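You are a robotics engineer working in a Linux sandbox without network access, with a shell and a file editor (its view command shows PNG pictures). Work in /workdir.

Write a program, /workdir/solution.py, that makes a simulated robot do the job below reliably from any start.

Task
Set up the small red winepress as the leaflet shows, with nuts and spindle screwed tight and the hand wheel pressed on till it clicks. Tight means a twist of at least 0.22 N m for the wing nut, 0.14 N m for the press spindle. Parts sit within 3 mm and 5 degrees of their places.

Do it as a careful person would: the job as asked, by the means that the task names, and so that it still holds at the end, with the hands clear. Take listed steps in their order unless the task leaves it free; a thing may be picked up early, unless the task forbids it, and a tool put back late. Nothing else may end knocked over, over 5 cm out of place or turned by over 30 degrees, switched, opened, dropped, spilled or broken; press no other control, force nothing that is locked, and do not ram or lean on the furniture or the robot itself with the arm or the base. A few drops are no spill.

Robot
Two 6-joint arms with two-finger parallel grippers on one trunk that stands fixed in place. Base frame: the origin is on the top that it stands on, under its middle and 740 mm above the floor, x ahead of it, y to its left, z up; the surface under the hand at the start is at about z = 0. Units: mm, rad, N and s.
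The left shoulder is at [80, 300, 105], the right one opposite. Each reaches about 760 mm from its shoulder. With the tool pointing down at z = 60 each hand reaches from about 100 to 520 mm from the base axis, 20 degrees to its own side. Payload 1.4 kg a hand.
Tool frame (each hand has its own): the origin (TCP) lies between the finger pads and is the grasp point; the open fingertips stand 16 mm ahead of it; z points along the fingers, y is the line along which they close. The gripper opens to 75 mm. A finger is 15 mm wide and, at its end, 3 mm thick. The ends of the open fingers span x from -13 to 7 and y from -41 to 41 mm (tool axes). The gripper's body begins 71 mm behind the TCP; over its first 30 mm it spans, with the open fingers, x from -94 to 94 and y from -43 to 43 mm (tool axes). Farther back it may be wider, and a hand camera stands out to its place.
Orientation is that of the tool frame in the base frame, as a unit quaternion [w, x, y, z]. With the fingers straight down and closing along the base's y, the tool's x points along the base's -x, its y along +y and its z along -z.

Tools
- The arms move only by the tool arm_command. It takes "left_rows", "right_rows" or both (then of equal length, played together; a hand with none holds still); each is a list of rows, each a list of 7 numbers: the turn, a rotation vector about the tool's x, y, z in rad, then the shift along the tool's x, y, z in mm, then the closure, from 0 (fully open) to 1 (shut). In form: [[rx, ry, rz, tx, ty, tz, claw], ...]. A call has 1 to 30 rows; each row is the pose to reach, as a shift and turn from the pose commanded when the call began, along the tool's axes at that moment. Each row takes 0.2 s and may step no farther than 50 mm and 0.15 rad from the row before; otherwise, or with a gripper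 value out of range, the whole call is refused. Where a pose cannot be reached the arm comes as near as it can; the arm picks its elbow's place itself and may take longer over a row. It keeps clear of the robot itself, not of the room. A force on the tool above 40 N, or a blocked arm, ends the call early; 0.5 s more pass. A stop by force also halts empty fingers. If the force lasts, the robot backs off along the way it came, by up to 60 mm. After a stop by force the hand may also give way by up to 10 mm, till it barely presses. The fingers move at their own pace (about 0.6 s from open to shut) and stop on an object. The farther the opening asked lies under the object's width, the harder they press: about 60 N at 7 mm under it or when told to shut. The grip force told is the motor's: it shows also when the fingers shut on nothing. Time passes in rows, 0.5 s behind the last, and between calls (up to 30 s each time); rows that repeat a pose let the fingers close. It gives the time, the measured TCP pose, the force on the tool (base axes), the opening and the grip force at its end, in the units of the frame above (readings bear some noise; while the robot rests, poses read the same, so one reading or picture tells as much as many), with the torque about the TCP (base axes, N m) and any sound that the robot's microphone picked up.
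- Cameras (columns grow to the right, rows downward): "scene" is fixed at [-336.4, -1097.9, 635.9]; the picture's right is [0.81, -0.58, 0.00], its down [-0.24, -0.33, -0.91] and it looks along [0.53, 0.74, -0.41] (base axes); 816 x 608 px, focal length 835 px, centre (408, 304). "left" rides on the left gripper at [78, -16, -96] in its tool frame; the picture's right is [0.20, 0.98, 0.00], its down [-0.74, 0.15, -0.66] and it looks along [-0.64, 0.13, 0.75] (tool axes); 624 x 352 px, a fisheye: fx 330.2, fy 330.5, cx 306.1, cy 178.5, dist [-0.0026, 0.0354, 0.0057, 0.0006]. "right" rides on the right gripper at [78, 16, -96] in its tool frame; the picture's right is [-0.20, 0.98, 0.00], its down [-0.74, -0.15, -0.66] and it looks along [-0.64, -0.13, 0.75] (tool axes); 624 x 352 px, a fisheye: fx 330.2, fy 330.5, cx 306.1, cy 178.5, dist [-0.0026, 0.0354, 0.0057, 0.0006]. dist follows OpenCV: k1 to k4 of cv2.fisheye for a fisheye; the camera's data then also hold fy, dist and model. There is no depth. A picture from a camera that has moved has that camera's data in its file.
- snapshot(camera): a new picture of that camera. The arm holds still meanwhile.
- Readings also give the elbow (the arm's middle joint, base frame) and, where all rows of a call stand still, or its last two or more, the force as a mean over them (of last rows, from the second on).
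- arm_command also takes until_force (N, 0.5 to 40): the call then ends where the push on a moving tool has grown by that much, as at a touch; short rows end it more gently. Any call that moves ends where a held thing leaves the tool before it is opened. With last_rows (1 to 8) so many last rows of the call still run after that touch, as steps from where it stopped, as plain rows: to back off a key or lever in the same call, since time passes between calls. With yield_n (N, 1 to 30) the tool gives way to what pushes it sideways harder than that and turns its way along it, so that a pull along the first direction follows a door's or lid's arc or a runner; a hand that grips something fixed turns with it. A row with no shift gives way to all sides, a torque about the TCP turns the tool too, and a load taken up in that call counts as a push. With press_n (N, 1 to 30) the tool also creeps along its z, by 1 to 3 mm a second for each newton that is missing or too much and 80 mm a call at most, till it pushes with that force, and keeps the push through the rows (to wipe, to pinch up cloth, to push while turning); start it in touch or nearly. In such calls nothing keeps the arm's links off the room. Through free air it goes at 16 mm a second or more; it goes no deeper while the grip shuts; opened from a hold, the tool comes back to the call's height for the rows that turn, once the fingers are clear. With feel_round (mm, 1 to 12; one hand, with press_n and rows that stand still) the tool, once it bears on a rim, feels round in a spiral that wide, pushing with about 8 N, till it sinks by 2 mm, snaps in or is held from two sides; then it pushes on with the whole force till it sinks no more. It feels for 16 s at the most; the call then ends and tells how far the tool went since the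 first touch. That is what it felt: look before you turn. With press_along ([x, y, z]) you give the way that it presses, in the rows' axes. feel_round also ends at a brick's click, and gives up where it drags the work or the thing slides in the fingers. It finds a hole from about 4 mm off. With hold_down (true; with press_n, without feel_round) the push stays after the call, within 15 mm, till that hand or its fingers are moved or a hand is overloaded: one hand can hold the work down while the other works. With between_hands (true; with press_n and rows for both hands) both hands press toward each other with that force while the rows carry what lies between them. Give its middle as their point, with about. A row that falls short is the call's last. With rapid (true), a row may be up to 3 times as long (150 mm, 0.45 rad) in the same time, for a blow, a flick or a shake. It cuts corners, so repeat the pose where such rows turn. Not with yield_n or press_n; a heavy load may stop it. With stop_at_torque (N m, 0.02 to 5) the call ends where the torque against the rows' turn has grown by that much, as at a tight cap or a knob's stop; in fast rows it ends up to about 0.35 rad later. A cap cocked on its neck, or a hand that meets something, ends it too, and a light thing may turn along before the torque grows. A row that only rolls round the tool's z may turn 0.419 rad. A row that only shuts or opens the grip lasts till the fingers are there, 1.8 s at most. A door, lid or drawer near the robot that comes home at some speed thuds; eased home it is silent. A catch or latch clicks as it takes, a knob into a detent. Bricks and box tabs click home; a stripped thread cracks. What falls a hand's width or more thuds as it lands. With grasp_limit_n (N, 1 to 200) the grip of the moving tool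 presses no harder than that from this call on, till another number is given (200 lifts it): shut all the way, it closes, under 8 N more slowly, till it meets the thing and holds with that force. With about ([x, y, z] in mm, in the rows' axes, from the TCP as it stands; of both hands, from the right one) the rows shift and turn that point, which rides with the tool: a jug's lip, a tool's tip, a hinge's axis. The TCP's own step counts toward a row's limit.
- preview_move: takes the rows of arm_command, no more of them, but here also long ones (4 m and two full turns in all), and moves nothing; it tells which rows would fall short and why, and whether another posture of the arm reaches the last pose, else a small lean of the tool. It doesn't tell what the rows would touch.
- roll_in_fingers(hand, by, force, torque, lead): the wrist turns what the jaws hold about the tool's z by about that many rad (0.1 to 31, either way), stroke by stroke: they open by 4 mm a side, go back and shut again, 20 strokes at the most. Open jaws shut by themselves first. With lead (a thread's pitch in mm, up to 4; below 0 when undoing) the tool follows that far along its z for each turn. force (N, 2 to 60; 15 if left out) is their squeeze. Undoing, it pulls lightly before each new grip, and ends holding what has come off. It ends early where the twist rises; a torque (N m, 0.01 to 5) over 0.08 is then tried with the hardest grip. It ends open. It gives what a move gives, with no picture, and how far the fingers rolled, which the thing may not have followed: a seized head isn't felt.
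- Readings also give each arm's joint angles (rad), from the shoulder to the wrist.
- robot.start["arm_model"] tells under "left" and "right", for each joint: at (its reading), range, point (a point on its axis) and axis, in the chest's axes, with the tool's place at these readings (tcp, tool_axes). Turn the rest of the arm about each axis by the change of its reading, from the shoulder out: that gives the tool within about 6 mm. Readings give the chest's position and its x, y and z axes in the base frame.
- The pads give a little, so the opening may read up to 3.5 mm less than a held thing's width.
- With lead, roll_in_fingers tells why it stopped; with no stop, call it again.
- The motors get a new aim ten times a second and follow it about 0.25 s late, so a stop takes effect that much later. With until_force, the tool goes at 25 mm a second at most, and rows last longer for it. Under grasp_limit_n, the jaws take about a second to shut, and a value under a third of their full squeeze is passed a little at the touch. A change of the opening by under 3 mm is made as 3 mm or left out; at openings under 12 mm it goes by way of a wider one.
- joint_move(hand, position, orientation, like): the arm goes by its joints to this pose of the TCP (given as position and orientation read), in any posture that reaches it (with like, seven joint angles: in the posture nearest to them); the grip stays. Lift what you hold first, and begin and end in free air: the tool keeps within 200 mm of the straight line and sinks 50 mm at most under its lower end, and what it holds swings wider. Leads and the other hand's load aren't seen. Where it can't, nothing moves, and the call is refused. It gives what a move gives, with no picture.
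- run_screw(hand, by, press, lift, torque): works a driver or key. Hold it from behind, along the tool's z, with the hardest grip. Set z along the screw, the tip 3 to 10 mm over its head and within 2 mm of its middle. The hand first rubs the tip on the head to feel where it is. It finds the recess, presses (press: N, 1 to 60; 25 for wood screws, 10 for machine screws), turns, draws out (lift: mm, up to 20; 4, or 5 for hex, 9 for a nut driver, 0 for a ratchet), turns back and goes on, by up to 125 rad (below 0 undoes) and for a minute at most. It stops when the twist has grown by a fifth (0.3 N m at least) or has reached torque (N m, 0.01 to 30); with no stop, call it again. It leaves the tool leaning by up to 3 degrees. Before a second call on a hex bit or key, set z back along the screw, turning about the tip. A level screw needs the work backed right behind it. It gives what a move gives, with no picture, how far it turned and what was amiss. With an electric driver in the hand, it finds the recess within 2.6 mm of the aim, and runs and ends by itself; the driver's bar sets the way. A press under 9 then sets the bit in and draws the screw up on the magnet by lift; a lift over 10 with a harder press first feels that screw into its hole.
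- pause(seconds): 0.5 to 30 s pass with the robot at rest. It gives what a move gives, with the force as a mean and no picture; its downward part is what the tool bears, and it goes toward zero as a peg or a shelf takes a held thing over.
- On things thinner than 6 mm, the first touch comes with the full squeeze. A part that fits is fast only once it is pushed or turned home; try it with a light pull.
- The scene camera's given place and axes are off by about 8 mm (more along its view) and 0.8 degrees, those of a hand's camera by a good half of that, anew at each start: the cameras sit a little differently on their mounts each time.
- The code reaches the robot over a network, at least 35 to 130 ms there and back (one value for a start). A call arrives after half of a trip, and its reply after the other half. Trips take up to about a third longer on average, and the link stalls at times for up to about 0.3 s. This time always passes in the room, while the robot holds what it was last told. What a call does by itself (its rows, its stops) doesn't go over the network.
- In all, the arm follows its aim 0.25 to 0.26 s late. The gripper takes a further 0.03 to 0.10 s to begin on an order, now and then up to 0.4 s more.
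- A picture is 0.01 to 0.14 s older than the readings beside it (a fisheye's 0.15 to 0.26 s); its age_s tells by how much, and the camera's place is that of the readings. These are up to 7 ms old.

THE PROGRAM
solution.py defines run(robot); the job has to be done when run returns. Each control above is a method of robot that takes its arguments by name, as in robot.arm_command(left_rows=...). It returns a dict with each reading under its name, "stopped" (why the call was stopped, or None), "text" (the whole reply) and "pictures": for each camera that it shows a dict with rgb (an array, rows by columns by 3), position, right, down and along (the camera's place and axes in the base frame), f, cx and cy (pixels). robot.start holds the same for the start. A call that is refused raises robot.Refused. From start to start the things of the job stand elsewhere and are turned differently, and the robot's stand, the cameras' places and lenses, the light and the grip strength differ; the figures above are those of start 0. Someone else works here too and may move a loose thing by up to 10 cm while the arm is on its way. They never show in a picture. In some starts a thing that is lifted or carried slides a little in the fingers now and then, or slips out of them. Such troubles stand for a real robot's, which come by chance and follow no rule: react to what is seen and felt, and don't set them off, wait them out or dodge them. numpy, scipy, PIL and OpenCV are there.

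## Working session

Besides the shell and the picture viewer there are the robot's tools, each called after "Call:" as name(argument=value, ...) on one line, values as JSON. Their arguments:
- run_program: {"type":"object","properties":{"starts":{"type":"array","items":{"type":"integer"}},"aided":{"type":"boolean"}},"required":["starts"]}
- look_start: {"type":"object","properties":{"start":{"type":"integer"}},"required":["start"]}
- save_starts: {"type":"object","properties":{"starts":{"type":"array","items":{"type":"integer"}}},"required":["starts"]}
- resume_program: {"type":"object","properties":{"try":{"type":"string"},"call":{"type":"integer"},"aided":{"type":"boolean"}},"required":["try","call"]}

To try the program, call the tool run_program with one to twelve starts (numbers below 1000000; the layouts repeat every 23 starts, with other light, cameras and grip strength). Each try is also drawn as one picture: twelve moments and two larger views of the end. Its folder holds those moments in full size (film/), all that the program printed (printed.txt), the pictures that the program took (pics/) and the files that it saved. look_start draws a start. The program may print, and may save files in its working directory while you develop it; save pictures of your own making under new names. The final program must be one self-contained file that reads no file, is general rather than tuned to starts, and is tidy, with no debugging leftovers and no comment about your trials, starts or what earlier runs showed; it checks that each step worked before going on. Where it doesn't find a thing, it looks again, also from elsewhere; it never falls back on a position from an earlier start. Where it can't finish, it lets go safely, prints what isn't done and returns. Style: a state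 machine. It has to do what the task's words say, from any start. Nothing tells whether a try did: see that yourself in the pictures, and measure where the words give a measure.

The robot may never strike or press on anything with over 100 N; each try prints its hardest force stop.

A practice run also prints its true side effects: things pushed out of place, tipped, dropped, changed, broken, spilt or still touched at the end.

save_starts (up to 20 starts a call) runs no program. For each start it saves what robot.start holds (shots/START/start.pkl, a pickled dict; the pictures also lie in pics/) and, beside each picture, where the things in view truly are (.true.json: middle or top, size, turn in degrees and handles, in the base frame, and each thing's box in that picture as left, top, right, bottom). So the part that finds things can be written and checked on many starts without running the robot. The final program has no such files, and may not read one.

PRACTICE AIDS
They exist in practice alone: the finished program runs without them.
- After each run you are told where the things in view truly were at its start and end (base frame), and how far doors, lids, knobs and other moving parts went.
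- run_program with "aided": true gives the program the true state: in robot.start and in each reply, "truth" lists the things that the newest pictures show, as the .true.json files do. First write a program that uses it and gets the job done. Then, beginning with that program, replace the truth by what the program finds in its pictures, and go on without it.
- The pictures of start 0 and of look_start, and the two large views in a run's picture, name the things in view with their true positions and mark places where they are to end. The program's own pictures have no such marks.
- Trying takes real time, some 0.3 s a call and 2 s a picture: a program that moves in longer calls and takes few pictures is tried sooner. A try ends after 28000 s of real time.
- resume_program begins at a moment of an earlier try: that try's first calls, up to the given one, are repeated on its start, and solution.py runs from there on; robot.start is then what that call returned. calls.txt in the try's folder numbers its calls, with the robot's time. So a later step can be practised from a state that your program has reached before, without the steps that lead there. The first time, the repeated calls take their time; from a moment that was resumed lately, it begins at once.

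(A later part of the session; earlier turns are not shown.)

```bash
cd /workdir && cat src/85_hands.py
```

```text
# ---------------------------------------------------------------------------
# What one hand does: taking, fitting, screwing, pressing and letting go
# ---------------------------------------------------------------------------

MOVED_ON_TABLE = np.array([5, 5, 0.2, 0.002, 0.002, 0.1])
IN_HAND = np.array([0.8, 0.25, 0.8, 0.006, 0.008, 0.01])
SLID_IN_HAND = np.array([1, 1, 4, 0.015, 0.015, 0.02])
LET_GO = np.array([1, 1, 1, 0.015, 0.015, 0.025])
ON_THREAD = np.array([0.2, 0.2, 0.3, 0.003, 0.003, 0.03])
PLAY = np.array([0.3, 0.3, 0.05, 0.001, 0.001, 0.005])
ROW_STEP = np.array([1, 1, 1, 0.02, 0.02, 0.03, 0.4])
SPIRAL = [key(0, np.sqrt(k) * np.array([np.cos(2.4 * k), np.sin(2.4 * k)])) for k in range(10)]
SWING = 0.55
TABLE = types.SimpleNamespace(pose=np.eye(4))


def bearing(pose):
    return heading(pose[:3, 1]) - np.pi / 2


def convincing(thing):
    """The support that a picture has to give a thing; less for one that was found again after a miss."""
    return CONVINCING * 0.8 ** len(thing.missed_at)


class Hand(Pilot):
    def __init__(self, scene, arm):
        super().__init__(scene, arm)
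        self.hold = self.grasped = None
        self.tried = []

    def pinch(self, hold):
        return self.arm.pose @ inv(hold.pose) @ hold.pinch

    def move_to(self, pose, speed=8, free=True):
        self.arm.follow(within_limits(self.arm.straight(pose), 0.015), speed, free)

    def settle_at(self, pose, tolerance, point=ORIGIN, swing=1.0):
        """Works off what the friction has left between a point of the tool and where the pose wants it."""
        for _ in range(4):
            if norm((apply(self.arm.pose, point) - apply(pose, point)) * [1, 1, 0.5]) < tolerance:
                break
            self.arm.settle(within_limits(self.arm.tool.joints_for(pose), 0.015), point, swing)

    def try_posture(self, pose):
        """Travels to a pose. The posture is noted, so that a step that has to be redone is done differently."""
        self.tried.append(self.arm.tool.joints_for(pose))
        self.travel(self.tried[-1])

    def inspect(self, thing, doubt, instead=None, as_wanted=lambda: True):
        """Looks at a thing, also from elsewhere unless it shows as wanted, and tells whether it was seen."""
        sights, seen = [], False
        while True:
            shown = self.scene.examine(self.arm, thing, doubt, instead=instead) > convincing(thing)
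            if shown and as_wanted():
                return True
            sights.append(unit(thing.middle - self.arm.eye.pose[:3, 3]))
            seen, q = seen or shown, self.viewpoint(thing.middle, 190, 50, sights) if len(sights) < 3 else None
            if q is None:
                return seen
            self.travel(q)

    def look_round(self, point):
        """Pictures of the table round a point, from several sides."""
        pictures = []
        self.withdraw()
        self.arm.grip(FULL_OPENING)
        for pitch in (75, 60, 60):
            q = self.viewpoint(point, 290, pitch, [unit(point - picture.eye.pose[:3, 3]) for picture in pictures])
            if q is not None:
                self.travel(q)
                pictures.append(self.arm.still_picture())
        return pictures

    def look_everywhere(self):
        pictures = []
        for q, opening in zip(mirrored(SURVEY, self.arm.side), SURVEY_OPENINGS):
            if self.room(q[None], FULL_OPENING)[0] > WIDE - 6:
                self.arm.grip(opening)
                self.travel(q)
                pictures.append(self.arm.still_picture())
        self.park()
        return pictures

    def approach(self, thing, twin, hold):
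        """Goes down to a thing with open fingers, unless the pictures on the way show that it is gone."""
        arm = self.arm
        grasp = thing.pose @ twin @ hold.pose
        top = apply(thing.pose, thing.shape.ends.reshape(-1, 3))[:, 2].max()
        arm.grip(hold.opening)
        self.try_posture(shift(z=top + 40 - grasp[2, 3]) @ grasp)
        if self.scene.examine(arm, thing, MOVED_ON_TABLE) < convincing(thing):
            return False
        self.move_to(shift(z=14) @ thing.pose @ twin @ hold.pose, 10)
        return self.scene.examine(arm, thing, MOVED_ON_TABLE / 3) > 0.8 * convincing(thing)

    def take(self, thing, twin, hold):
        """Pinches a thing and lifts it, out of its seat the way it came; tells whether the pinch was good."""
        arm, part = self.arm, PARTS[thing.kind]
        pose, base = thing.pose @ twin, self.scene.one(part.base)
        lifts = part.entry[::-1, :3] @ base.pose[:3, :3].T if thing.parent is base else [part.lift * UP]
        self.move_to(pose @ hold.pose, 5)
        self.settle_at(pose @ hold.pose, 1.6, FINGERTIP, 0.75)
        if hold.sink:
            rows = arm.tool.joints_for(descent(*-hold.sink * np.linspace(0, 1.5, 12).clip(0, 1)) @ pose @ hold.pose)
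            arm.bear(rows, FINGERTIP, np.linspace(-1, 1.5, 12).clip(0), SWING * np.linspace(1, 0, 12))
        else:
            arm.relax()
        off = six_vector(inv(pose @ hold.pinch) @ self.pinch(hold))
        arm.grip(0, part.force)
        if not hold.fits(arm.opening):
            arm.grip(hold.opening)
            return False
        self.hold, arm.held, thing.missed_at = hold, thing, []
        thing.put(self.pinch(hold) @ inv(hold.pinch @ motion(off * [1, 0, 1, 0, 1, 0])), IN_HAND, arm.tool, self.pinch(hold))
        self.grasped = thing.local.value
        arm.friction.expect_load(part.weight, apply(thing.local.value, thing.shape.middle))
        for lifted in shift(*np.transpose(lifts)) @ arm.pose:
            self.move_to(lifted, 6)
        self.look_at_load()
        return True

    def has_load(self):
        return self.arm.opening > 2.5

    def look_at_load(self):
        if not self.has_load():
            raise Trouble(f"the {self.arm.held.kind} has slipped out of the fingers")
        pinch = shift(*self.pinch(self.hold)[:3, 3])
        self.scene.examine(self.arm, self.arm.held, SLID_IN_HAND, pinch, self.arm.pose @ self.grasped)

    def tool_pose(self, pose):
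        """Where the tool is when its load has this pose."""
        return pose @ inv(self.arm.held.local.value)

    def guide(self, berth, start, keys):
        """Aims the load from one key to the next; the soft arm yields to what it touches."""
        keys = np.r_[[start], keys]
        counts = (np.abs(np.diff(keys, axis=0)) / ROW_STEP).max(1).astype(int) + 1
        rows = [np.linspace(a, b, n + 1)[1:] for a, b, n in zip(keys, keys[1:], counts)]
        rows = np.concatenate(rows + [keys[-1:]] * 6)
        swings = SWING * np.minimum(1, np.arange(len(rows))[::-1] / 6)
        q = self.arm.tool.joints_for(self.tool_pose(berth.pose(rows)))
        self.arm.bear(q, self.arm.held.local.value[:3, 3], rows[:, 6], swings)

    def line_up(self, berth, place):
        thing = self.arm.held
        self.move_to(self.tool_pose(berth.pose(place)), 4)
        berth.base.loosen(PLAY)
        self.look_at_load()
        if not self.hold.fits(self.arm.opening):
            raise Trouble(f"the {thing.kind} has turned in the fingers")
        self.settle_at(self.tool_pose(berth.pose(place)), 0.8, thing.local.value[:3, 3])

    def try_seat(self, berth, aim):
        """One try to get the load from above its seat to where it is let go."""
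        thing = self.arm.held
        part = PARTS[thing.kind]
        last = part.entry[-1] + aim
        self.line_up(berth, last)
        if len(part.catch):
            self.guide(berth, last, part.catch + aim)
            if berth.offset(thing)[1] > part.caught:
                return False
            aim = key(0, berth.place(thing)[:2])
            last = part.catch[-1] + aim
        self.guide(berth, last, part.home + aim)
        aside, above, _ = berth.offset(thing)
        return above < part.deep and (part.stride > 0 or aside < 1.1)

    def insert(self, berth):
        """Carries the load to its seat and tries, aiming a little differently each time, till it is in."""
        arm, part = self.arm, PARTS[self.arm.held.kind]
        self.try_posture(self.tool_pose(berth.pose(part.entry[0])))
        self.look_at_load()
        for place in part.entry[1:-1]:
            self.move_to(self.tool_pose(berth.pose(place)), 6)
        for aim in SPIRAL:
            if self.try_seat(berth, aim * part.stride):
                return
            arm.relax()
            self.move_to(shift(z=max(2, part.entry[-1, 2] - berth.offset(arm.held)[1])) @ arm.pose, 4, False)
        for place in part.entry[-2::-1]:
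            self.move_to(self.tool_pose(berth.pose(place)), 6)
        raise Trouble(f"the {arm.held.kind} doesn't go into its seat")

    def set_down(self, spot):
        arm, thing = self.arm, self.arm.held
        self.try_posture(self.tool_pose(shift(z=18) @ spot))
        self.look_at_load()
        self.move_to(self.tool_pose(shift(z=4) @ spot), 4, False)
        place = shift(*spot[:3, 3])
        self.guide(Berth(TABLE, place, inv(place) @ spot), key(4), [key(-1), key(-1, down=0.5)])
        self.let_go(None)
        thing.put(shift(*(thing.pose - spot)[:2, 3]) @ spot, ON_TABLE)

    def let_go(self, parent):
        arm, thing = self.arm, self.arm.held
        arm.friction.expect_load(0.0)
        arm.relax()
        thing.put(thing.pose, LET_GO, parent)
        arm.held = None
        arm.grip(min(FULL_OPENING, arm.opening + 9))

    def drag(self, thing, hooked, pull):
        """Draws a thing over the table with the shut fingertips."""
        arm, before = self.arm, thing.middle
        arm.grip(0, 10)
        self.travel(arm.tool.joints_for(shift(z=25) @ hooked))
        self.scene.examine(arm, thing, MOVED_ON_TABLE)
        hooked = shift(*(thing.middle - before)[:2]) @ hooked
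        self.move_to(hooked, 5)
        self.settle_at(hooked, 2, FINGER_EDGE)
        self.move_to(shift(*pull + 8 * unit(pull)) @ hooked, 6, False)
        arm.relax()
        self.move_to(shift(*25 * UP - 6 * unit(pull)) @ arm.pose, 6, False)
        thing.put(shift(*pull) @ thing.pose, ON_TABLE)

    def press(self, wheel, thumb):
        """Presses two fingertips on the wheel's web, harder and harder, till it has clicked and sinks no more."""
        arm = self.arm
        arm.grip(THUMB_OPENING)
        self.travel(arm.tool.joints_for(shift(*apply(wheel.pose, (WEB_TOP + 14) * UP)) @ thumb))
        self.scene.examine(arm, wheel, LET_GO)
        pose = shift(*apply(wheel.pose, WEB_TOP * UP)) @ thumb
        self.move_to(shift(z=8) @ pose, 4)
        self.settle_at(shift(z=8) @ pose, 1, FINGER_EDGE)
        self.move_to(shift(z=-2) @ pose, 3, False)
        rows, forces = np.tile(arm.tool.joints_for(shift(z=-2) @ pose), (5, 1)), np.zeros(5)
        for force in CLICK_FORCES:
            forces, height = np.linspace(forces[-1], force, 6)[1:], arm.pose[2, 3]
            arm.bear(rows, FINGER_EDGE, forces)
            if arm.clicked and force > 25 and height - arm.pose[2, 3] < 2 or norm((arm.pose - pose)[:2, 3]) > 8:
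                break
        arm.bear(rows, FINGER_EDGE, np.linspace(forces[-1], 0, 5))
        self.move_to(shift(z=16) @ pose, 6, False)


class Screwing:
    """Turns a part on its thread, stroke by stroke, between the bearings `high` and `low`."""

    def __init__(self, thing, hand, grips, low, high):
        self.thing, self.hand, self.arm, self.thread = thing, hand, hand.arm, THREADS[thing.kind]
        self.grips, self.low, self.high = grips, low, high
        self.grip, self.strokes, self.snug, self.mark = None, 0, False, self.thread.tight

    axis = property(lambda self: shift(*self.thing.pose[:3, 3]))
    bearing = property(lambda self: self.low + (bearing(self.arm.pose) - self.low + 0.6) % (2 * np.pi) - 0.6)

    def take_hold(self):
        """Goes back round the part with open fingers, and pinches it as far back as it allows."""
        arm, hand, thread = self.arm, self.hand, self.thread
        period = 2 * np.pi / len(thread.twins)
        yaw = heading(self.thing.pose[:, 0])
        starts = [self.high - (self.high - yaw - (pinch.azimuth - 90) * DEG) % period for pinch in thread.pinches]
        grip, start = int(np.argmax(starts)), max(starts)
        arm.grip(thread.opening)
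        arm.fix_aim()
        if self.grip is None:
            hand.travel(arm.tool.joints_for(shift(z=20) @ self.axis @ turn(2, start) @ self.grips[grip]))
        else:
            part = np.linspace(0, 1, 12)[1:]
            way = turn(2, self.bearing + part * (start - self.bearing)) @ between(*self.grips[[self.grip, grip]], part)
            arm.follow(arm.tool.joints_for(self.axis @ way), 42)
        if self.grip is None or self.strokes % 3 == 0 or self.snug:
            hand.scene.examine(arm, self.thing, 3 * ON_THREAD)
        pose = self.axis @ turn(2, start) @ self.grips[grip]
        if norm((arm.pose - pose)[:3, 3]) > 5:
            hand.move_to(pose, 5)
        hand.settle_at(pose, 2.2)
        arm.relax()
        arm.grip(0, thread.force)
        self.grip, self.strokes = grip, self.strokes + 1
        if not max(0.5, thread.pinches[grip].width - 6) < arm.opening < thread.pinches[grip].width + 4:
            raise Trouble(f"the fingers closed to {arm.opening:.0f} mm on the {self.thing.kind}")
        self.held_at, self.held = self.bearing, (arm.pose, self.thing.pose)

    def screwed(self, angles):
        """The motion of the part when it is turned on from where it was pinched."""
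        origin = self.held[1][:3, 3]
        return shift(z=-angles * self.thread.lead / (2 * np.pi)) @ about(origin, turn(2, -angles))

    def postures(self, angles):
        return self.arm.tool.joints_for(self.screwed(angles) @ self.held[0])

    def turn_through(self, rows, **options):
        try:
            self.arm.send(self.arm.lead_for(np.r_[rows, rows[-1:]]), **options)
        finally:
            self.thing.put(self.screwed(self.held_at - self.bearing) @ self.held[1], ON_THREAD, self.thing.parent)

    def run_down(self):
        """A whole stroke, unless the part comes snug on the way."""
        rows = paced(self.postures(np.linspace(0, self.held_at - self.low, 30)), 33)
        try:
            self.turn_through(rows, stop_at_torque=self.thread.snug)
        except Trouble:
            if "torque" not in str(self.arm.reply["stopped"]):
                raise
            self.snug = True
        self.snug |= self.arm.twist > self.thread.snug

    def tighten(self):
        """Turns on in small steps, and tells whether the twist has reached its mark.

        The mark has a reserve over the twist that is asked for, part of which is given up if the grip keeps slipping.
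        """
        arm, opening, twists = self.arm, self.arm.opening, [0.0]
        for angle in np.arange(self.held_at - self.bearing, self.held_at - self.low + 0.05, 4 * DEG)[1:]:
            self.turn_through(self.postures(angle - np.array([2, 0]) * DEG))
            twists.append(arm.twist)
            if twists[-1] > self.mark * (1 if twists[-2] > 0.7 * self.mark else 1.5):
                return True
            if abs(arm.opening - opening) > 2:
                break
        if len(twists) > 1:
            self.snug = max(twists) > 0.6 * self.thread.snug
        if max(twists) > 0.7 * self.mark:
            self.mark = max(0.94 * self.mark, 0.8 * self.thread.tight)
        return False

    def let_go(self):
        self.arm.relax()
        self.arm.grip(self.thread.opening)
        self.arm.fix_aim()
        self.hand.withdraw()
```

```bash
cd /workdir && cat src/90_job.py
```

```text
# ---------------------------------------------------------------------------
# The job, as a state machine
# ---------------------------------------------------------------------------

PATIENCE = 12
MOST_STROKES = 70
FASTENED = ("nut", "spindle", "wheel")


class State(enum.Enum):
    SURVEY = "survey"
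    CHOOSE = "choose"
    SEARCH = "search"
    DRAG = "drag"
    FETCH = "fetch"
    SET_DOWN = "set_down"
    INSERT = "insert"
    CHECK = "check"
    GRIP_THREAD = "grip_thread"
    RUN_DOWN = "run_down"
    TIGHTEN = "tighten"
    CLICK = "click"
    ADVANCE = "advance"
    REVIEW = "review"
    RECOVER = "recover"
    FINISH = "finish"
    DONE = "done"


class Job:
    """Each state is a method that does its work, checks it and returns the next state."""

    def __init__(self, robot):
        self.scene = Scene(robot)
        self.hands = [Hand(self.scene, arm) for arm in self.scene.arms]
        self.planner = Planner(self.scene, self.hands)
        self.todo = {kind: list(part.seats) for kind, part in PARTS.items()}
        self.kind = self.seat = self.thing = self.hand = self.plan = self.berth = self.screwing = None
        self.setbacks = 0

    def run(self, state=State.SURVEY):
        while state is not State.DONE:
            try:
                state = getattr(self, state.value)()
            except Trouble as trouble:
                print(f"{state.name}: {trouble}")
                state = self.setback(State.RECOVER)
        left = [kind for kind, seats in self.todo.items() if seats]
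        print("Not done: " + ", ".join(left) + "." if left else "The winepress is set up.")

    def use(self, hand):
        """Makes a hand the working one, with the other out of its way."""
        self.hand = next(other for other in self.hands if other is not hand)
        self.hand.park()
        self.hand = hand

    def setback(self, state):
        """Goes on to a state, unless the present step has had too many setbacks."""
        self.setbacks += 1
        return state if self.setbacks <= PATIENCE else State.FINISH if self.setbacks <= PATIENCE + 4 else State.DONE

    def miss(self):
        """The thing isn't where it was taken to be; a stave may have been moved with its rack."""
        thing = self.thing
        thing.missed_at.append(thing.middle)
        if thing.parent is self.scene.one("rack") and len(thing.missed_at) == 1:
            thing = thing.parent
            thing.missed_at.append(thing.middle)
        thing.found = False
        return self.setback(State.SEARCH)

    def survey(self):
        self.scene.take_stock()
        return State.CHOOSE if self.scene.press.known else self.setback(State.SURVEY)

    def choose(self):
        self.kind = next((kind for kind, seats in self.todo.items() if seats), None)
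        if self.kind is None:
            return State.REVIEW
        loose = [thing for thing in self.scene.all(self.kind) if not thing.seated]
        found = [thing for thing in loose if thing.known]
        self.thing = (found or loose)[0]
        if not found:
            return self.setback(State.SEARCH)
        seats = self.todo[self.kind]
        misplaced = [thing for thing in found if thing.parent is self.scene.one(PARTS[self.kind].base)]
        if not misplaced:
            seats.insert(0, seats.pop(self.planner.hardest(self.thing, seats)))
        self.seat, self.plan = seats[0], self.planner.plan(misplaced or found, seats[0])
        return State.FETCH if self.plan else self.setback(State.DRAG)

    def search(self):
        """Looks round the place where the thing was last, and then over the whole table."""
        thing = self.thing.parent if self.thing.found else self.thing
        least = 0.4 if thing.parent else 0.15
        if thing.missed_at:
            place = thing.missed_at[-1] * [1, 1, 0]
            self.use(min(self.hands, key=lambda hand: norm(place - hand.arm.base)))
            top = TopView(self.hand.look_round(place), place[:2] + [[-200], [200]])
            self.scene.locate(thing, top, RESTS[thing.kind], least + 0.1)
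        if not thing.found and not (thing.parent and len(thing.missed_at) < 3):
            self.use(self.hands[0])
            top = TopView([picture for hand in self.hands for picture in hand.look_everywhere()], AREA)
            self.scene.locate(thing, top, RESTS[thing.kind], least)
        if thing.parent:
            thing.found = True
            return State.CHECK if thing.seated else State.CHOOSE
        thing.seated = False
        self.setbacks += 0 if thing.found else 2
        return State.CHOOSE

    def drag(self):
        drag = self.planner.drag(self.thing)
        if drag is None:
            print(f"The {self.kind} is out of reach.")
            return State.FINISH
        self.use(drag[0])
        self.hand.drag(self.thing, *drag[1:])
        return self.miss()

    def fetch(self):
        plan = self.plan
        self.thing, self.berth = plan.thing, None
        self.use(plan.hand)
        if not (self.hand.approach(plan.thing, plan.twin, plan.hold) and self.hand.take(plan.thing, plan.twin, plan.hold)):
            return self.miss()
        return State.INSERT if plan.spot is None else State.SET_DOWN

    def set_down(self):
        """Lays the load on the table. What doesn't stand there may roll, and is looked for anew."""
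        spot = self.planner.spot_for_load(self.hand) if self.plan.spot is None else self.plan.spot
        self.plan.spot = self.berth = None
        self.hand.set_down(spot)
        self.hand.withdraw()
        standing = spot[2, 2] > 0.9 and self.hand.inspect(self.thing, MOVED_ON_TABLE)
        return self.setback(State.CHOOSE) if standing else self.miss()

    def insert(self):
        self.berth = self.planner.berth_for_load(self.hand, self.seat)
        if self.berth is None:
            return State.SET_DOWN
        self.hand.insert(self.berth)
        self.hand.let_go(self.berth.base)
        self.thing.seated = True
        for stave in self.scene.all("stave") if self.kind == "hoop" else ():
            stave.loosen(PARTS["stave"].play, stave.pose)
        return State.CHECK

    def sits_well(self):
        part = PARTS[self.kind]
        aside, above, lean = self.berth.offset(self.thing)
        highest = part.deep + 1 if self.kind in FASTENED else 3
        return aside < part.near + 0.25 * self.setbacks and above < highest and lean < 5 * DEG

    def seated_pose(self):
        return self.berth.on_axis(self.thing) if self.kind in FASTENED else self.berth.pose(key(0))

    def check(self):
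        """Looks whether the part that was let go sits as it should."""
        thing, part = self.thing, PARTS[self.kind]
        self.hand.withdraw()
        if not self.hand.inspect(thing, 2 * LET_GO, self.seated_pose(), self.sits_well):
            return self.miss()
        if not self.sits_well():
            thing.seated = False
            aside, above, lean = self.berth.offset(thing)
            raise Trouble(f"the {self.kind} is {aside:.1f} mm beside its seat, {above:.1f} mm above it "
                          f"and leans by {lean / DEG:.0f} degrees")
        if part.stride:
            thing.put(self.seated_pose(), part.play, self.berth.base, self.seated_pose())
        self.screwing = None
        return State.GRIP_THREAD if self.kind in THREADS else State.CLICK if self.kind in FASTENED else State.ADVANCE

    def grip_thread(self):
        if self.screwing is None:
            self.screwing = Screwing(self.thing, *self.planner.window(self.thing))
            self.use(self.screwing.hand)
        if self.screwing.strokes > MOST_STROKES:
            self.screwing.let_go()
            return State.FINISH
        self.screwing.take_hold()
        return State.TIGHTEN if self.screwing.snug else State.RUN_DOWN

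    def run_down(self):
        self.screwing.run_down()
        if self.screwing.snug:
            return State.TIGHTEN
        self.hand.arm.relax()
        return State.GRIP_THREAD

    def tighten(self):
        if not self.screwing.tighten():
            self.hand.arm.relax()
            return State.GRIP_THREAD
        self.screwing.let_go()
        self.hand.inspect(self.thing, 3 * ON_THREAD)
        return State.ADVANCE

    def click(self):
        hand, thumb = self.planner.thumb(self.thing)
        self.use(hand)
        hand.press(self.thing, thumb)
        hand.inspect(self.thing, 2 * LET_GO, self.berth.pose(key(0)))
        if not any(arm.clicked for arm in self.scene.arms) or self.berth.offset(self.thing)[1] > 2.2 + self.setbacks:
            raise Trouble("the wheel hasn't clicked home")
        return State.ADVANCE

    def advance(self):
        self.todo[self.kind].pop(0)
        self.thing.missed_at = []
        self.setbacks, self.thing = 0, None
        for hand in self.hands:
            hand.tried, hand.arm.clicked = [], False
        return State.CHOOSE

    def review(self):
        """The beaker is the one part that nothing holds in place, so it gets a last look."""
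        self.kind, self.thing = "beaker", self.scene.one("beaker")
        self.berth = Berth(self.scene.press, PARTS["beaker"].seats[0], np.eye(4))
        self.use(min(self.hands, key=lambda hand: norm(self.thing.middle - hand.arm.base)))
        seen = self.hand.inspect(self.thing, 2 * LET_GO, self.berth.pose(key(0)), self.sits_well)
        if not seen or self.berth.offset(self.thing)[0] > 2.8:
            self.todo["beaker"] = [self.berth.seat]
            return State.CHECK
        return State.FINISH

    def recover(self):
        """Gets the working hand clear after a trouble, and goes back to the step that has to be redone."""
        if self.hand is None:
            return State.SURVEY
        hand, arm, thing = self.hand, self.hand.arm, self.thing
        if arm.held:
            part = PARTS[self.kind]
            aside, above, _ = self.berth.offset(thing) if self.berth else (np.inf, np.inf, 0)
            if hand.has_load() and aside < 5 and above < part.caught:
                thing.seated = True
            elif not hand.has_load():
                thing.seated = aside < 15 and above < part.entry[0, 2] + 10
            if thing.seated or not hand.has_load():
                hand.let_go(self.berth.base if thing.seated else None)
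                if not thing.seated:
                    return self.miss()
        elif arm.claw == 1:
            arm.grip(arm.opening + 15)
        if self.berth:
            self.berth.base.loosen(5 * PLAY)
        hand.withdraw()
        arm.fix_aim()
        if arm.held:
            return State.INSERT if self.setbacks % 2 and hand.hold.fits(arm.opening) else State.SET_DOWN
        return State.CHECK if thing and thing.seated else State.CHOOSE

    def finish(self):
        """Lays down what is still held and takes the hands clear."""
        for self.hand in self.hands if self.scene.bench else ():
            arm = self.hand.arm
            arm.fix_aim()
            if arm.held and self.hand.has_load():
                self.hand.set_down(self.planner.spot_for_load(self.hand))
            elif arm.claw == 1:
                arm.held = None
                arm.grip(arm.opening + 15)
            self.hand.park()
        return State.DONE


def run(robot):
    Job(robot).run()
```

```bash
cd /workdir && cat src/50_search.py src/40_vision.py
```

```text
# ---------------------------------------------------------------------------
# Finding the table and the things on it
# ---------------------------------------------------------------------------

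AREA = np.array([[20.0, -760.0], [780.0, 860.0]])
CELL = 2.0
LYING = turn(0, np.pi / 2)
LYING_NUT = shift(z=8.4) @ LYING @ shift(z=-11)
TIPPED_NUT = shift(z=7.2) @ turn(0, 122 * DEG) @ shift(z=-11)

# The ways in which a thing can rest on the table, the usual one first, each with the turn after which
# it looks the same.
RESTS = {
    "press": [(np.eye(4), 2 * np.pi)],
    "ring": [(np.eye(4), np.pi / 4)],
    "hoop": [(np.eye(4), np.pi / 4)],
    "yoke": [(np.eye(4), np.pi)],
    "rack": [(np.eye(4), 2 * np.pi)],
    "block": [(np.eye(4), np.pi / 2)],
    "beaker": [(np.eye(4), 0)],
    "parcel": [(np.eye(4), 0)],
    "plunger": [(np.eye(4), 0)],
    "wheel": [(np.eye(4), 0)],
    "nut": [(LYING_NUT, 2 * np.pi), (np.eye(4), np.pi), (TIPPED_NUT, 2 * np.pi),
            (LYING_NUT @ turn(2, 20 * DEG), 2 * np.pi), (LYING_NUT @ turn(2, -20 * DEG), 2 * np.pi)],
    "spindle": [(shift(z=11.5) @ turn(0, 83 * DEG) @ shift(z=-39), 2 * np.pi)],
    "stave": [(np.eye(4), np.pi), (shift(z=6) @ turn(1, np.pi / 2) @ shift(z=-45), 2 * np.pi),
              (shift(z=13) @ LYING @ shift(z=-45), 2 * np.pi)],
}

# The ways to lay a thing down, the best first. A nut that is laid with its wings level rolls over.
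STEADY_RESTS = RESTS | {"nut": RESTS["nut"][1:]}

# Redness, yellowness and brightness against the table's wood, and how much they vary.
RED, BLACK, OAK = (0.8, -0.3, -0.5), (-0.29, -0.5, -0.72), (0.12, 0.2, -0.35)
TINTS = {
    "press": ((0.25, -0.05, -0.5), (0.3, 0.2, 0.4)), "hoop": (RED, (0.35, 0.25, 0.4)), "yoke": (RED, (0.35, 0.25, 0.4)),
    "ring": (BLACK, (0.15, 0.2, 0.3)), "wheel": (BLACK, (0.15, 0.2, 0.3)),
    "rack": (OAK, (0.12, 0.2, 0.3)), "stave": (OAK, (0.12, 0.2, 0.3)), "plunger": (OAK, (0.12, 0.2, 0.3)),
    "block": ((-0.03, 0, 0), (0.1, 0.15, 0.2)), "parcel": ((-0.06, -0.03, 0.02), (0.08, 0.12, 0.12)),
    "beaker": ((-0.14, -0.24, -0.2), (0.12, 0.15, 0.2)), "nut": ((-0.03, 0.4, -0.1), (0.12, 0.18, 0.3)),
    "spindle": ((-0.22, -0.42, -0.25), (0.1, 0.16, 0.3)),
}


def tint_misfit(kind, tint, channels=3):
    usual, spread = TINTS[kind]
    return (((tint - usual) / spread)[..., :channels] ** 2).sum(-1)


def level_grid(low, high, step):
    x, y = (np.arange(a, b, step) for a, b in zip(low, high))
    return np.stack(np.broadcast_arrays(x[:, None], y[None], 0.0), -1)


def table_plane(pictures):
    """The frame of the nearly level plane on which the pictures' textures agree best."""
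    tile, heights = 10, span(40, 2)
    grid = level_grid((60, -700), (710, 800), 5)
    total, squares = np.zeros((2, len(heights)) + grid.shape[:2], np.float32)
    for picture in pictures:
        grey = np.float32(picture.rgb).sum(2)
        fine = cv2.GaussianBlur(grey, (0, 0), 1.0) - cv2.GaussianBlur(grey, (0, 0), 2.5)
        fine *= picture.open_pixels() / np.sqrt(cv2.GaussianBlur(fine ** 2, (0, 0), 5) + 9)
        into = inv(picture.eye.pose)
        under, level, over = (picture.project(apply(into, grid + z * UP)) for z in (-40, 0, 40))
        for k, u in enumerate(heights / 40):
            texture = sample(fine, level + u * (over - under) / 2 + u * u * ((over + under) / 2 - level))
            total[k] += texture
            squares[k] += texture ** 2
    rows, columns = np.array(grid.shape[:2]) // tile
    match = (total ** 2 - squares).reshape(len(heights), rows, tile, columns, tile).mean((2, 4))
    match = np.arcsinh(match.reshape(len(heights), -1))
    middles = grid.reshape(rows, tile, columns, tile, 3).mean((1, 3)).reshape(-1, 3) - [350, 0, -1]
    plane = np.zeros(3)
    for steps in ((0.005, 0.003, 2), (0.001, 0.0006, 0.4)):
        planes = plane + lattice(span(12, 1), span(12, 1), span(12, 1)) * steps
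        index = (planes @ middles.T - heights[0]) / 2
        scores = sum(np.interp(at, np.arange(len(heights)), m) for at, m in zip(index.T, match.T))
        plane = planes[scores.argmax()]
    return motion([350, 0, plane[2], plane[1], -plane[0], 0]) @ shift(x=-350)


def find_leaflet(points):
    """The pose of the leaning sheet on which the most features lie."""
    points = points[(points[:, 2] > 15) & (points[:, 0] < AREA[1, 0] - 40)]
    best, pose = 40, None
    for yaw in span(15, 0.5) * DEG:
        sheet = apply(inv(turn(2, yaw) @ LEAFLET_LEAN), points)
        for level in sheet[:40 * (len(sheet) // 40):len(sheet) // 40 or 1, 2]:
            across = np.sort(sheet[np.abs(sheet[:, 2] - level) < 2.5, 1])
            ends = np.searchsorted(across, across + 410)
            first = (ends - np.arange(len(ends))).argmax()
            if ends[first] - first > best:
                best, middle = ends[first] - first, np.percentile(across[first:ends[first]], [0.5, 99.5]).mean()
                pose = turn(2, yaw) @ shift(level / LEAFLET_LEAN[0, 2], middle)
    return pose


class Bench:
    """The bare wood. Past its rim other things may stand, the taller the farther out."""

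    def __init__(self, top):
        wood = np.uint8((np.abs(top.paint[..., :2]) < [0.22, 0.24]).all(-1))
        gains, cells = cv2.morphologyEx(wood, cv2.MORPH_OPEN, np.ones((9, 9))).ravel() - 0.3, top.grid.reshape(-1, 3)
        self.inward, self.rim = np.array([[1.0, 0]]), AREA[0, :1]
        for side in (90, -90, 180):
            normals = turn(2, (side + span(6, 0.5)) * DEG)[:, :2, 0]
            levels = (np.int32((cells[:, :2] @ normal + 1000) / CELL) for normal in normals)
            cut_off = np.cumsum([np.bincount(level, gains * (self.inset(cells) > 0), 1000) for level in levels], 1)
            k, level = np.unravel_index(cut_off.argmin(), cut_off.shape)
            self.inward, self.rim = np.r_[self.inward, [normals[k]]], np.r_[self.rim, (level + 1) * CELL - 1000]
        self.gaps = CELL * cv2.distanceTransform(cv2.medianBlur(wood, 7), cv2.DIST_L2, 3)

    def bare(self, points):
        """How far points are from anything that isn't the colour of wood."""
        cells = ((points[..., :2] - AREA[0]) / CELL).astype(int).clip(0, np.array(self.gaps.shape) - 1)
        return self.gaps[cells[..., 0], cells[..., 1]]

    def take_in(self, points):
        """Moves the rim out past points at which a part was found."""
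        self.rim = np.minimum(self.rim, (points[:, :2] @ self.inward.T).min(0))

    def inset(self, points):
        return (points[..., :2] @ self.inward.T - self.rim).min(-1)

    def height(self, points):
        return np.clip(-0.6 * (self.inset(points) + 15), 0, 130)


class TopView:
    """The pictures laid onto level planes, on which level edges keep their true shape."""

    MARGIN = 90

    def __init__(self, pictures, area):
        self.pictures, self.low = pictures, area[0]
        self.grid = level_grid(*area, CELL)
        self.masks = [picture.open_pixels() for picture in pictures]
        self.slices, self.paint = {}, self.tints(10)

    def layers(self, z):
        """Per picture: the window of cells that it shows, their colours and their weights."""
        for picture, mask in zip(self.pictures, self.masks):
            eye = picture.eye.pose
            into = inv(eye)
            coarse = self.grid[::8, ::8] + z * UP
            quality = ((eye[2, 3] - z) / norm(coarse - eye[:3, 3])).clip(0, 1)
            cells = np.argwhere((sample(mask, picture.project(apply(into, coarse))) > 0) & (quality > 0.5))
            if not len(cells):
                continue
            window = tuple(slice(max(0, 8 * a - 8), 8 * b + 9) for a, b in zip(cells.min(0), cells.max(0)))
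            points = self.grid[window] + z * UP
            uv = picture.project(apply(into, points))
            steep = ((eye[2, 3] - z) / norm(points - eye[:3, 3]) - 0.5).clip(0, 1)
            blur = max(0.3, 0.35 * CELL * picture.focal[0] / max(eye[2, 3] - z, 60))
            colours = sample(cv2.GaussianBlur(picture.rgb, (0, 0), blur), uv)
            yield picture, window, colours, np.float32(2 * steep * sample(mask, uv))

    def edges(self, z):
        if z not in self.slices:
            total = np.zeros((8,) + self.grid.shape[:2], np.float32)
            weights = np.full(self.grid.shape[:2], 0.1, np.float32)
            for _, window, colours, weight in self.layers(z):
                gx, gy, noise = colour_gradients(colours)
                for k, edge in enumerate(edge_maps(gy, gx, noise)):
                    total[k][window] += weight * edge
                weights[window] += weight
            spread = [cv2.GaussianBlur(cv2.dilate(edge / weights, np.ones((2, 2))), (0, 0), 0.7) for edge in total]
            self.slices[z] = [np.pad(np.int8(100 * (edge - cv2.blur(edge, (15, 15)))), self.MARGIN)
                              for edge in spread]
        return self.slices[z]

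    def tints(self, z):
        """Each cell's tint against the wood; far from any tint where no picture shows the cell."""
        total = np.zeros(self.grid.shape[:2] + (4,), np.float32) + [0.01, 0.01, 0.01, 1e-3]
        for picture, window, colours, weight in self.layers(z):
            total[window] += np.dstack([picture.against_wood(tints(colours)) * weight[..., None], weight])
        return np.float32(total[..., :3] / total[..., 3:])

    def candidates(self, kind, shape, rest, period, allowed, count):
        """The poses at which the shape's outline from above and its colour fit best."""
        far = turn(0, np.pi) @ shift(z=-3000) @ rest
        points, tangents, _ = outline(shape, far, 2 / 3000)
        chosen = np.linspace(0, len(points) - 1, min(len(points), 70)).astype(int)
        points, tangents = apply(rest, points[chosen]), tangents[chosen] @ rest[:3, :3].T
        levels = np.array([6, 11, 16, 22, 26, 33, 39, 48, 60, 66, 96, 167, 192])
        levels = levels[np.abs(points[:, 2:] - levels).argmin(1)]
        rows, columns = self.grid.shape[:2]
        skin = apply(rest, shape.skin[::8])
        paint = np.exp(-tint_misfit(kind, self.paint, 2) / 2) * 20 * len(points) / len(skin)
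        paint = np.pad(np.int16(paint), self.MARGIN)
        best, best_yaw = np.zeros((rows, columns), np.int16), np.zeros((rows, columns), np.float32)
        for yaw in np.linspace(0, period, int(period * norm(points[:, :2]).mean() / 2.5) + 2)[:-1]:
            score = np.zeros((rows, columns), np.int16)
            cells = np.rint(apply(turn(2, yaw), points)[:, :2] / CELL).astype(int) + self.MARGIN
            for (i, j), k, z in zip(cells, normal_index(apply(turn(2, yaw), tangents)), levels):
                score += self.edges(z)[k][i:i + rows, j:j + columns]
            for i, j in np.rint(apply(turn(2, yaw), skin)[:, :2] / CELL).astype(int) + self.MARGIN:
                score += paint[i:i + rows, j:j + columns]
            best_yaw[score > best] = yaw
            np.maximum(best, score, out=best)
        poses, best = [], best * allowed
        for _ in range(count):
            i, j = np.unravel_index(best.argmax(), best.shape)
            poses.append(shift(*self.grid[i, j] - [1, 1, 0]) @ turn(2, best_yaw[i, j]) @ rest)
            best[max(0, i - 6):i + 7, max(0, j - 6):j + 7] = 0
        return poses


class Guess:
    """A shape at a pose on the table, fitted to pictures and judged by them."""

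    def __init__(self, kind, shape, pose, pictures, screens):
        self.kind, self.shape, self.pose = kind, shape, pose
        views = [(picture, inv(picture.eye.pose)) for picture in pictures]
        for reach, blur in ((6, 2.5), (4, 1.2), (3, 0.8)):
            found = [(Edges(picture, shape, into @ self.pose, screens[picture], reach), into) for picture, into in views]
            found = [(edges, into) for edges, into in found if edges.share > 0.4 and edges.count > 8]
            found = sorted(found, key=lambda pair: -pair[0].count)[:5]
            views = [(edges.picture, into) for edges, into in found]
            for _ in range(3 if found else 0):
                self.slide(found, blur)
        self.support, self.tint = 0.0, np.zeros(3)
        if found:
            agreement = np.concatenate([edges.agreement(into @ self.pose, 0.8) for edges, into in found])
            self.support = agreement.sum() / (len(agreement) + 10)
            self.tint = np.median([self.tint_in(picture, into, screens[picture]) for picture, into in views], 0)

    @property
    def middle(self):
        return apply(self.pose, self.shape.middle)

    @property
    def merit(self):
        return self.support - 0.02 * tint_misfit(self.kind, self.tint)

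    def slide(self, found, blur):
        frame = shift(*self.middle)
        ways = adjoint(inv(self.pose) @ frame)[:, [0, 1, 5]]
        H, g = map(sum, zip(*(edges.pull(into @ self.pose, blur) for edges, into in found)))
        step = np.linalg.solve(ways.T @ H @ ways + np.diag([0.05, 0.05, 30]), ways.T @ g)
        self.pose = frame @ shift(*step[:2]) @ turn(2, step[2]) @ inv(frame) @ self.pose

    def tint_in(self, picture, into, screens):
        T = into @ self.pose
        skin, ground = apply(T, self.shape.skin), apply(into, polygon(self.shape.radius + 8, 0, 40, self.middle[:2]))
        own, around = (picture.tints_at(points[picture.shows(points, [apply(T, self.shape.triangles), *screens])])
                       for points in (skin, ground))
        if not len(own) or not len(around):
            return np.zeros(3)
        return np.r_[picture.against_wood(np.median(own, 0))[:2], np.median(own[:, 2]) - np.median(around[:, 2])]
# ---------------------------------------------------------------------------
# Pictures: projection, edges and features
# ---------------------------------------------------------------------------

NUDGE = np.array([0.05] * 3 + [2e-4] * 3)
NUDGES = motion(np.diag(NUDGE))
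EDGE_BIAS = 0.5
OPPONENT_COLOURS = np.float32([[0.33, 0.8, 0.3], [0.33, -0.8, 0.3], [0.33, 0, -0.6]])


def hidden(points, triangles, slack=1.0):
    """Which points lie behind a triangle, as seen from the origin."""
    if not len(triangles) or not len(points):
        return np.zeros(len(points), bool)
    sides = np.cross(triangles, np.roll(triangles, -1, 1))
    volume = (sides[:, 0] * triangles[:, 2]).sum(1)
    sides, volume = np.float32(sides[volume < 0]), np.float32(volume[volume < 0])
    rays = np.float32(points * (1 - slack / norm(points))[:, None])
    a, b, c = (rays @ sides[:, k].T for k in range(3))
    return ((np.maximum(np.maximum(a, b), c) <= 0) & (a + b + c < volume)).any(1)


def sample(image, uv, how=cv2.INTER_LINEAR):
    return cv2.remap(image, np.float32(uv), None, how, borderMode=cv2.BORDER_REPLICATE)


def colour_gradients(rgb):
    """The gradients of three opponent colours, and how large noise makes them."""
    colours = cv2.GaussianBlur(np.float32(rgb), (0, 0), 0.6) @ OPPONENT_COLOURS
    gx, gy = cv2.Sobel(colours, -1, 1, 0) / 8, cv2.Sobel(colours, -1, 0, 1) / 8
    return gx, gy, 0.7 + 0.012 * cv2.blur(colours[..., 0], (9, 9))


def edge_maps(gx, gy, noise):
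    """For eight directions of the normal: how surely an edge runs through each pixel."""
    xx, xy, yy = (np.einsum("ijk,ijk->ij", a, b) / noise ** 2 for a, b in ((gx, gx), (gx, gy), (gy, gy)))
    maps = []
    for angle in np.arange(8) * np.pi / 8:
        c, s = float(np.cos(angle)), float(np.sin(angle))
        across = np.abs(c * c * xx + 2 * c * s * xy + s * s * yy)
        edge = np.maximum(0, np.sqrt(across) - 2 * np.sqrt(np.abs(xx + yy - across))) ** 2
        maps.append(edge / (edge + 6))
    return maps


def tints(rgb):
    """Redness, yellowness and brightness, on a log scale."""
    return np.log(np.float32(rgb) + 20) @ np.float32([[1, 0, 0], [-1, 1, 1], [0, -1, 0]])


def normal_index(tangent):
    return np.rint(heading(tangent) * 8 / np.pi + 4).astype(int) % 8


class Picture:
    """A picture of a hand's fisheye camera. `eye` is its frame, `wood` the table's tint in that camera."""

    def __init__(self, data, eye, opening, wood):
        self.rgb, self.eye, self.opening, self.wood = data["rgb"], eye, opening, wood
        self.focal = np.array([data["f"], data["fy"]])
        self.centre = np.array([data["cx"], data["cy"]])
        self.lens = np.r_[np.asarray(data["dist"], float)[::-1], 1]
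        self.size = np.array(self.rgb.shape[1::-1])
        self.gx, self.gy, self.noise = colour_gradients(self.rgb)
        self.place_gripper()

    def place_gripper(self):
        self.gripper = apply(inv(self.eye.local.value), gripper_triangles(self.opening))

    def project(self, points):
        r = np.hypot(points[..., 0], points[..., 1]) + 1e-9
        angle = np.arctan2(r, points[..., 2])
        scale = angle * np.polyval(self.lens, angle ** 2) / r
        return points[..., :2] * scale[..., None] * self.focal + self.centre

    def rays(self, uv):
        xy = (uv - self.centre) / self.focal
        angle = r = norm(xy)[..., None] + 1e-9
        for _ in range(8):
            angle = r / np.polyval(self.lens, angle ** 2)
        return np.concatenate([xy / r * np.sin(angle), np.cos(angle)], -1)

    def inside(self, uv, border=3):
        return ((uv > border) & (uv < self.size - 1 - border)).all(-1)

    def shows(self, points, screens):
        """Which points, given in the camera's frame, are in the picture and behind none of the screens."""
        shown = self.inside(self.project(points))
        for triangles in screens:
            shown[shown] = ~hidden(points[shown], triangles)
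        return shown

    def tints_at(self, points):
        return tints(sample(self.rgb, self.project(points)[None])[0]) if len(points) else np.zeros((0, 3))

    def against_wood(self, tint):
        """A tint less the wood's, free of the camera's colour cast and saturation."""
        return (tint - self.wood) / [self.wood[1] + self.wood[0], self.wood[1] + self.wood[0], 1]

    def open_pixels(self):
        """An image that is 0 where the gripper is in the way and 1 elsewhere."""
        mask = np.ones(self.rgb.shape[:2], np.float32)
        corners = self.gripper[(self.gripper[..., 2] > 1).all(1)]
        along = np.linspace(0, 1, 6)[:, None]
        rims = corners[:, :, None] * (1 - along) + np.roll(corners, -1, 1)[:, :, None] * along
        for rim in self.project(rims).reshape(len(corners), -1, 2):
            cv2.fillPoly(mask, [np.int32(np.rint(rim))], 0)
        return cv2.erode(mask, np.ones((7, 7)), borderValue=0)

    def features(self):
        """Rays and descriptors of SIFT features off the gripper."""
        grey = cv2.createCLAHE(2.0, (6, 4)).apply(cv2.cvtColor(self.rgb, cv2.COLOR_RGB2GRAY))
        sift = cv2.SIFT_create(1500, contrastThreshold=0.015)
        points, descriptors = sift.detectAndCompute(grey, np.uint8(self.open_pixels()))
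        if len(points) < 2:
            return np.zeros((0, 3)), np.zeros((0, 128))
        uv = np.array([point.pt for point in points]) - 0.25
        return self.rays(uv), np.sqrt(descriptors / descriptors.sum(1, keepdims=True))


def outline(shape, T, step):
    """Points, `step` radians apart, on the edges that show from the origin, with their tangents and edge numbers."""
    facing = (shape.normals * (inv(T)[:3, 3] - shape.ends[:, :1])).sum(2) > 0
    ends = shape.ends[(facing[:, 0] != facing[:, 1]) | (shape.sharp & facing[:, 0])]
    seen = apply(T, ends)
    lengths = norm(unit(seen[:, 0]) - unit(seen[:, 1])) / step
    total = np.r_[0, np.cumsum(lengths)]
    at = np.arange(0.5, total[-1])
    edge = np.searchsorted(total, at) - 1
    tangents = ends[edge, 1] - ends[edge, 0]
    points = ends[edge, 0] + ((at - total[edge]) / lengths[edge])[:, None] * tangents
    shown = ~hidden(apply(T, points), apply(T, shape.triangles))
    return points[shown], unit(tangents[shown]), edge[shown]


class Edges:
    """The outline of a shape in a picture, with the picture's edges near each of its points."""

    def __init__(self, picture, shape, T, screens, reach):
        self.picture = picture
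        points, tangents, lines = outline(shape, T, 4 / picture.focal[0])
        seen = apply(T, points)
        shown = picture.shows(seen, screens)
        self.points, self.tangents, self.lines = points[shown], tangents[shown], lines[shown]
        self.count = len(self.points)
        self.share = self.count / max(len(points), 1)
        if self.count:
            self.uv = picture.project(seen[shown])
            along = unit(picture.project(apply(T, self.points + 0.1 * self.tangents)) - self.uv)
            self.across = along[:, ::-1] * [1, -1]
            self.collect(along, reach)

    def collect(self, along, reach):
        """Keeps the four strongest edges on the normal of each point."""
        picture, steps = self.picture, span(reach, 0.5)
        lines = self.uv[:, None] + steps[:, None] * self.across[:, None]
        gx, gy = (sum(sample(g, lines + k * along[:, None], cv2.INTER_CUBIC) for k in (-1, 0, 1)) / 3
                  for g in (picture.gx, picture.gy))
        slope, skew = (norm(gx * d[:, :1, None] + gy * d[:, 1:, None]) for d in (self.across, along))
        strength = np.maximum(0, slope - 1.5 * skew) / sample(picture.noise, lines)
        a, b, c = slope[:, :-2], slope[:, 1:-1], slope[:, 2:]
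        strength = strength[:, 1:-1] * ((b >= a) & (b > c))
        places = steps[1:-1] + 0.25 * (a - c) / np.minimum(a - 2 * b + c, -1e-6)
        best = np.argsort(-strength, 1)[:, :4]
        strength = np.take_along_axis(strength, best, 1)
        self.found = np.take_along_axis(places, best, 1).clip(-reach, reach)
        self.trust = strength ** 2 / (strength ** 2 + 4) * np.sqrt(strength / (strength[:, :1] + 1e-6))

    def offsets(self, T):
        return ((self.picture.project(apply(T, self.points)) - self.uv) * self.across).sum(-1)

    def agreement(self, T, blur):
        """For each point, how well an edge of the picture lies on it."""
        misses = self.found - self.offsets(T)[..., None]
        return (self.trust * np.exp(-0.5 * (misses / blur) ** 2)).max(-1)

    def pull(self, T, blur):
        """Information and gradient for a small motion of the shape in its own axes."""
        offsets = self.offsets(T)
        misses = self.found - offsets[:, None]
        shares = self.trust * np.exp(-0.5 * (misses / blur) ** 2)
        total = shares.sum(1)
        miss = (shares * misses).sum(1) / (total + 1e-9)
        J = (self.offsets(T @ NUDGES) - offsets) / NUDGE[:, None]
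        weights = total / (total + 0.15) / blur ** 2
        weighted = J * weights
        shared = np.array([np.bincount(self.lines, row) for row in weighted])
        weighted -= (shared / (np.bincount(self.lines, weights) + EDGE_BIAS ** -2))[:, self.lines] * weights
        damping = np.eye(6) + weighted @ J.T @ self.common_error(T)
        return np.linalg.solve(damping, weighted @ J.T), np.linalg.solve(damping, weighted @ miss)

    def common_error(self, T):
        """The covariance of errors that all points share, which their number doesn't lessen."""
        middle = self.points.mean(0)
        sight = middle - inv(T)[:3, 3]
        sideways = 0.2 * norm(sight) / self.picture.focal[0]
        turning = sideways / (norm(self.points - middle).mean() + 1)
        cov = np.diag([sideways ** 2] * 3 + [turning ** 2] * 3)
        cov[:3, :3] += np.outer(sight, sight) * turning ** 2
        carry = adjoint(shift(*middle))
        return carry @ cov @ carry.T


class Overlap:
    """Features that two pictures share."""

    def __init__(self, first, second, features):
        self.eyes = first.eye, second.eye
        (rays_a, a), (rays_b, b) = features[first], features[second]
        self.rays = np.zeros((2, 0, 3))
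        if len(a) and len(b):
            likeness = a @ b.T
            match, top = likeness.argmax(1), np.partition(likeness, -2, 1)[:, -2:]
            mutual = likeness.argmax(0)[match] == np.arange(len(a))
            good = mutual & (1 - top[:, 1] < 0.6 * (1 - top[:, 0])) & (top[:, 1] > 0.85)
            self.rays = np.stack([rays_a[good], rays_b[match[good]]])

    def geometry(self, A, B):
        """Per feature: the pixels by which its rays miss each other, where they cross and how sharply."""
        a, b = (rays @ np.swapaxes(T[..., :3, :3], -1, -2) for rays, T in zip(self.rays, (A, B)))
        start = A[..., None, :3, 3]
        baseline = B[..., None, :3, 3] - start
        ta, tb, ab = np.cross(baseline, a), np.cross(baseline, b), np.cross(a, b)
        miss = 330 * (ta * b).sum(-1) / np.sqrt((ta * ta + tb * tb).sum(-1) + 1e-9)
        depth = (tb * ab).sum(-1) / ((ab * ab).sum(-1) + 1e-12)
        return miss, start + depth[..., None] * a, np.where(depth > 100, norm(ab), 0)

    def term(self, blur):
        A, B = (eye.pose for eye in self.eyes)
        miss, _, crossing = self.geometry(A, B)
        J = np.concatenate([(self.geometry(*moved)[0] - miss) / NUDGE[:, None]
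                            for moved in ((NUDGES @ A, B), (A, NUDGES @ B))])
        weighted = J * (crossing > 0) / (1 + (miss / blur) ** 2 / 2) ** 2 / blur ** 2
        return np.concatenate([eye.jacobian() for eye in self.eyes]), weighted @ J.T, -weighted @ miss

    def points(self):
        miss, points, crossing = self.geometry(*(eye.pose for eye in self.eyes))
        return points[(np.abs(miss) < 0.8) & (crossing > 0.2)]
```

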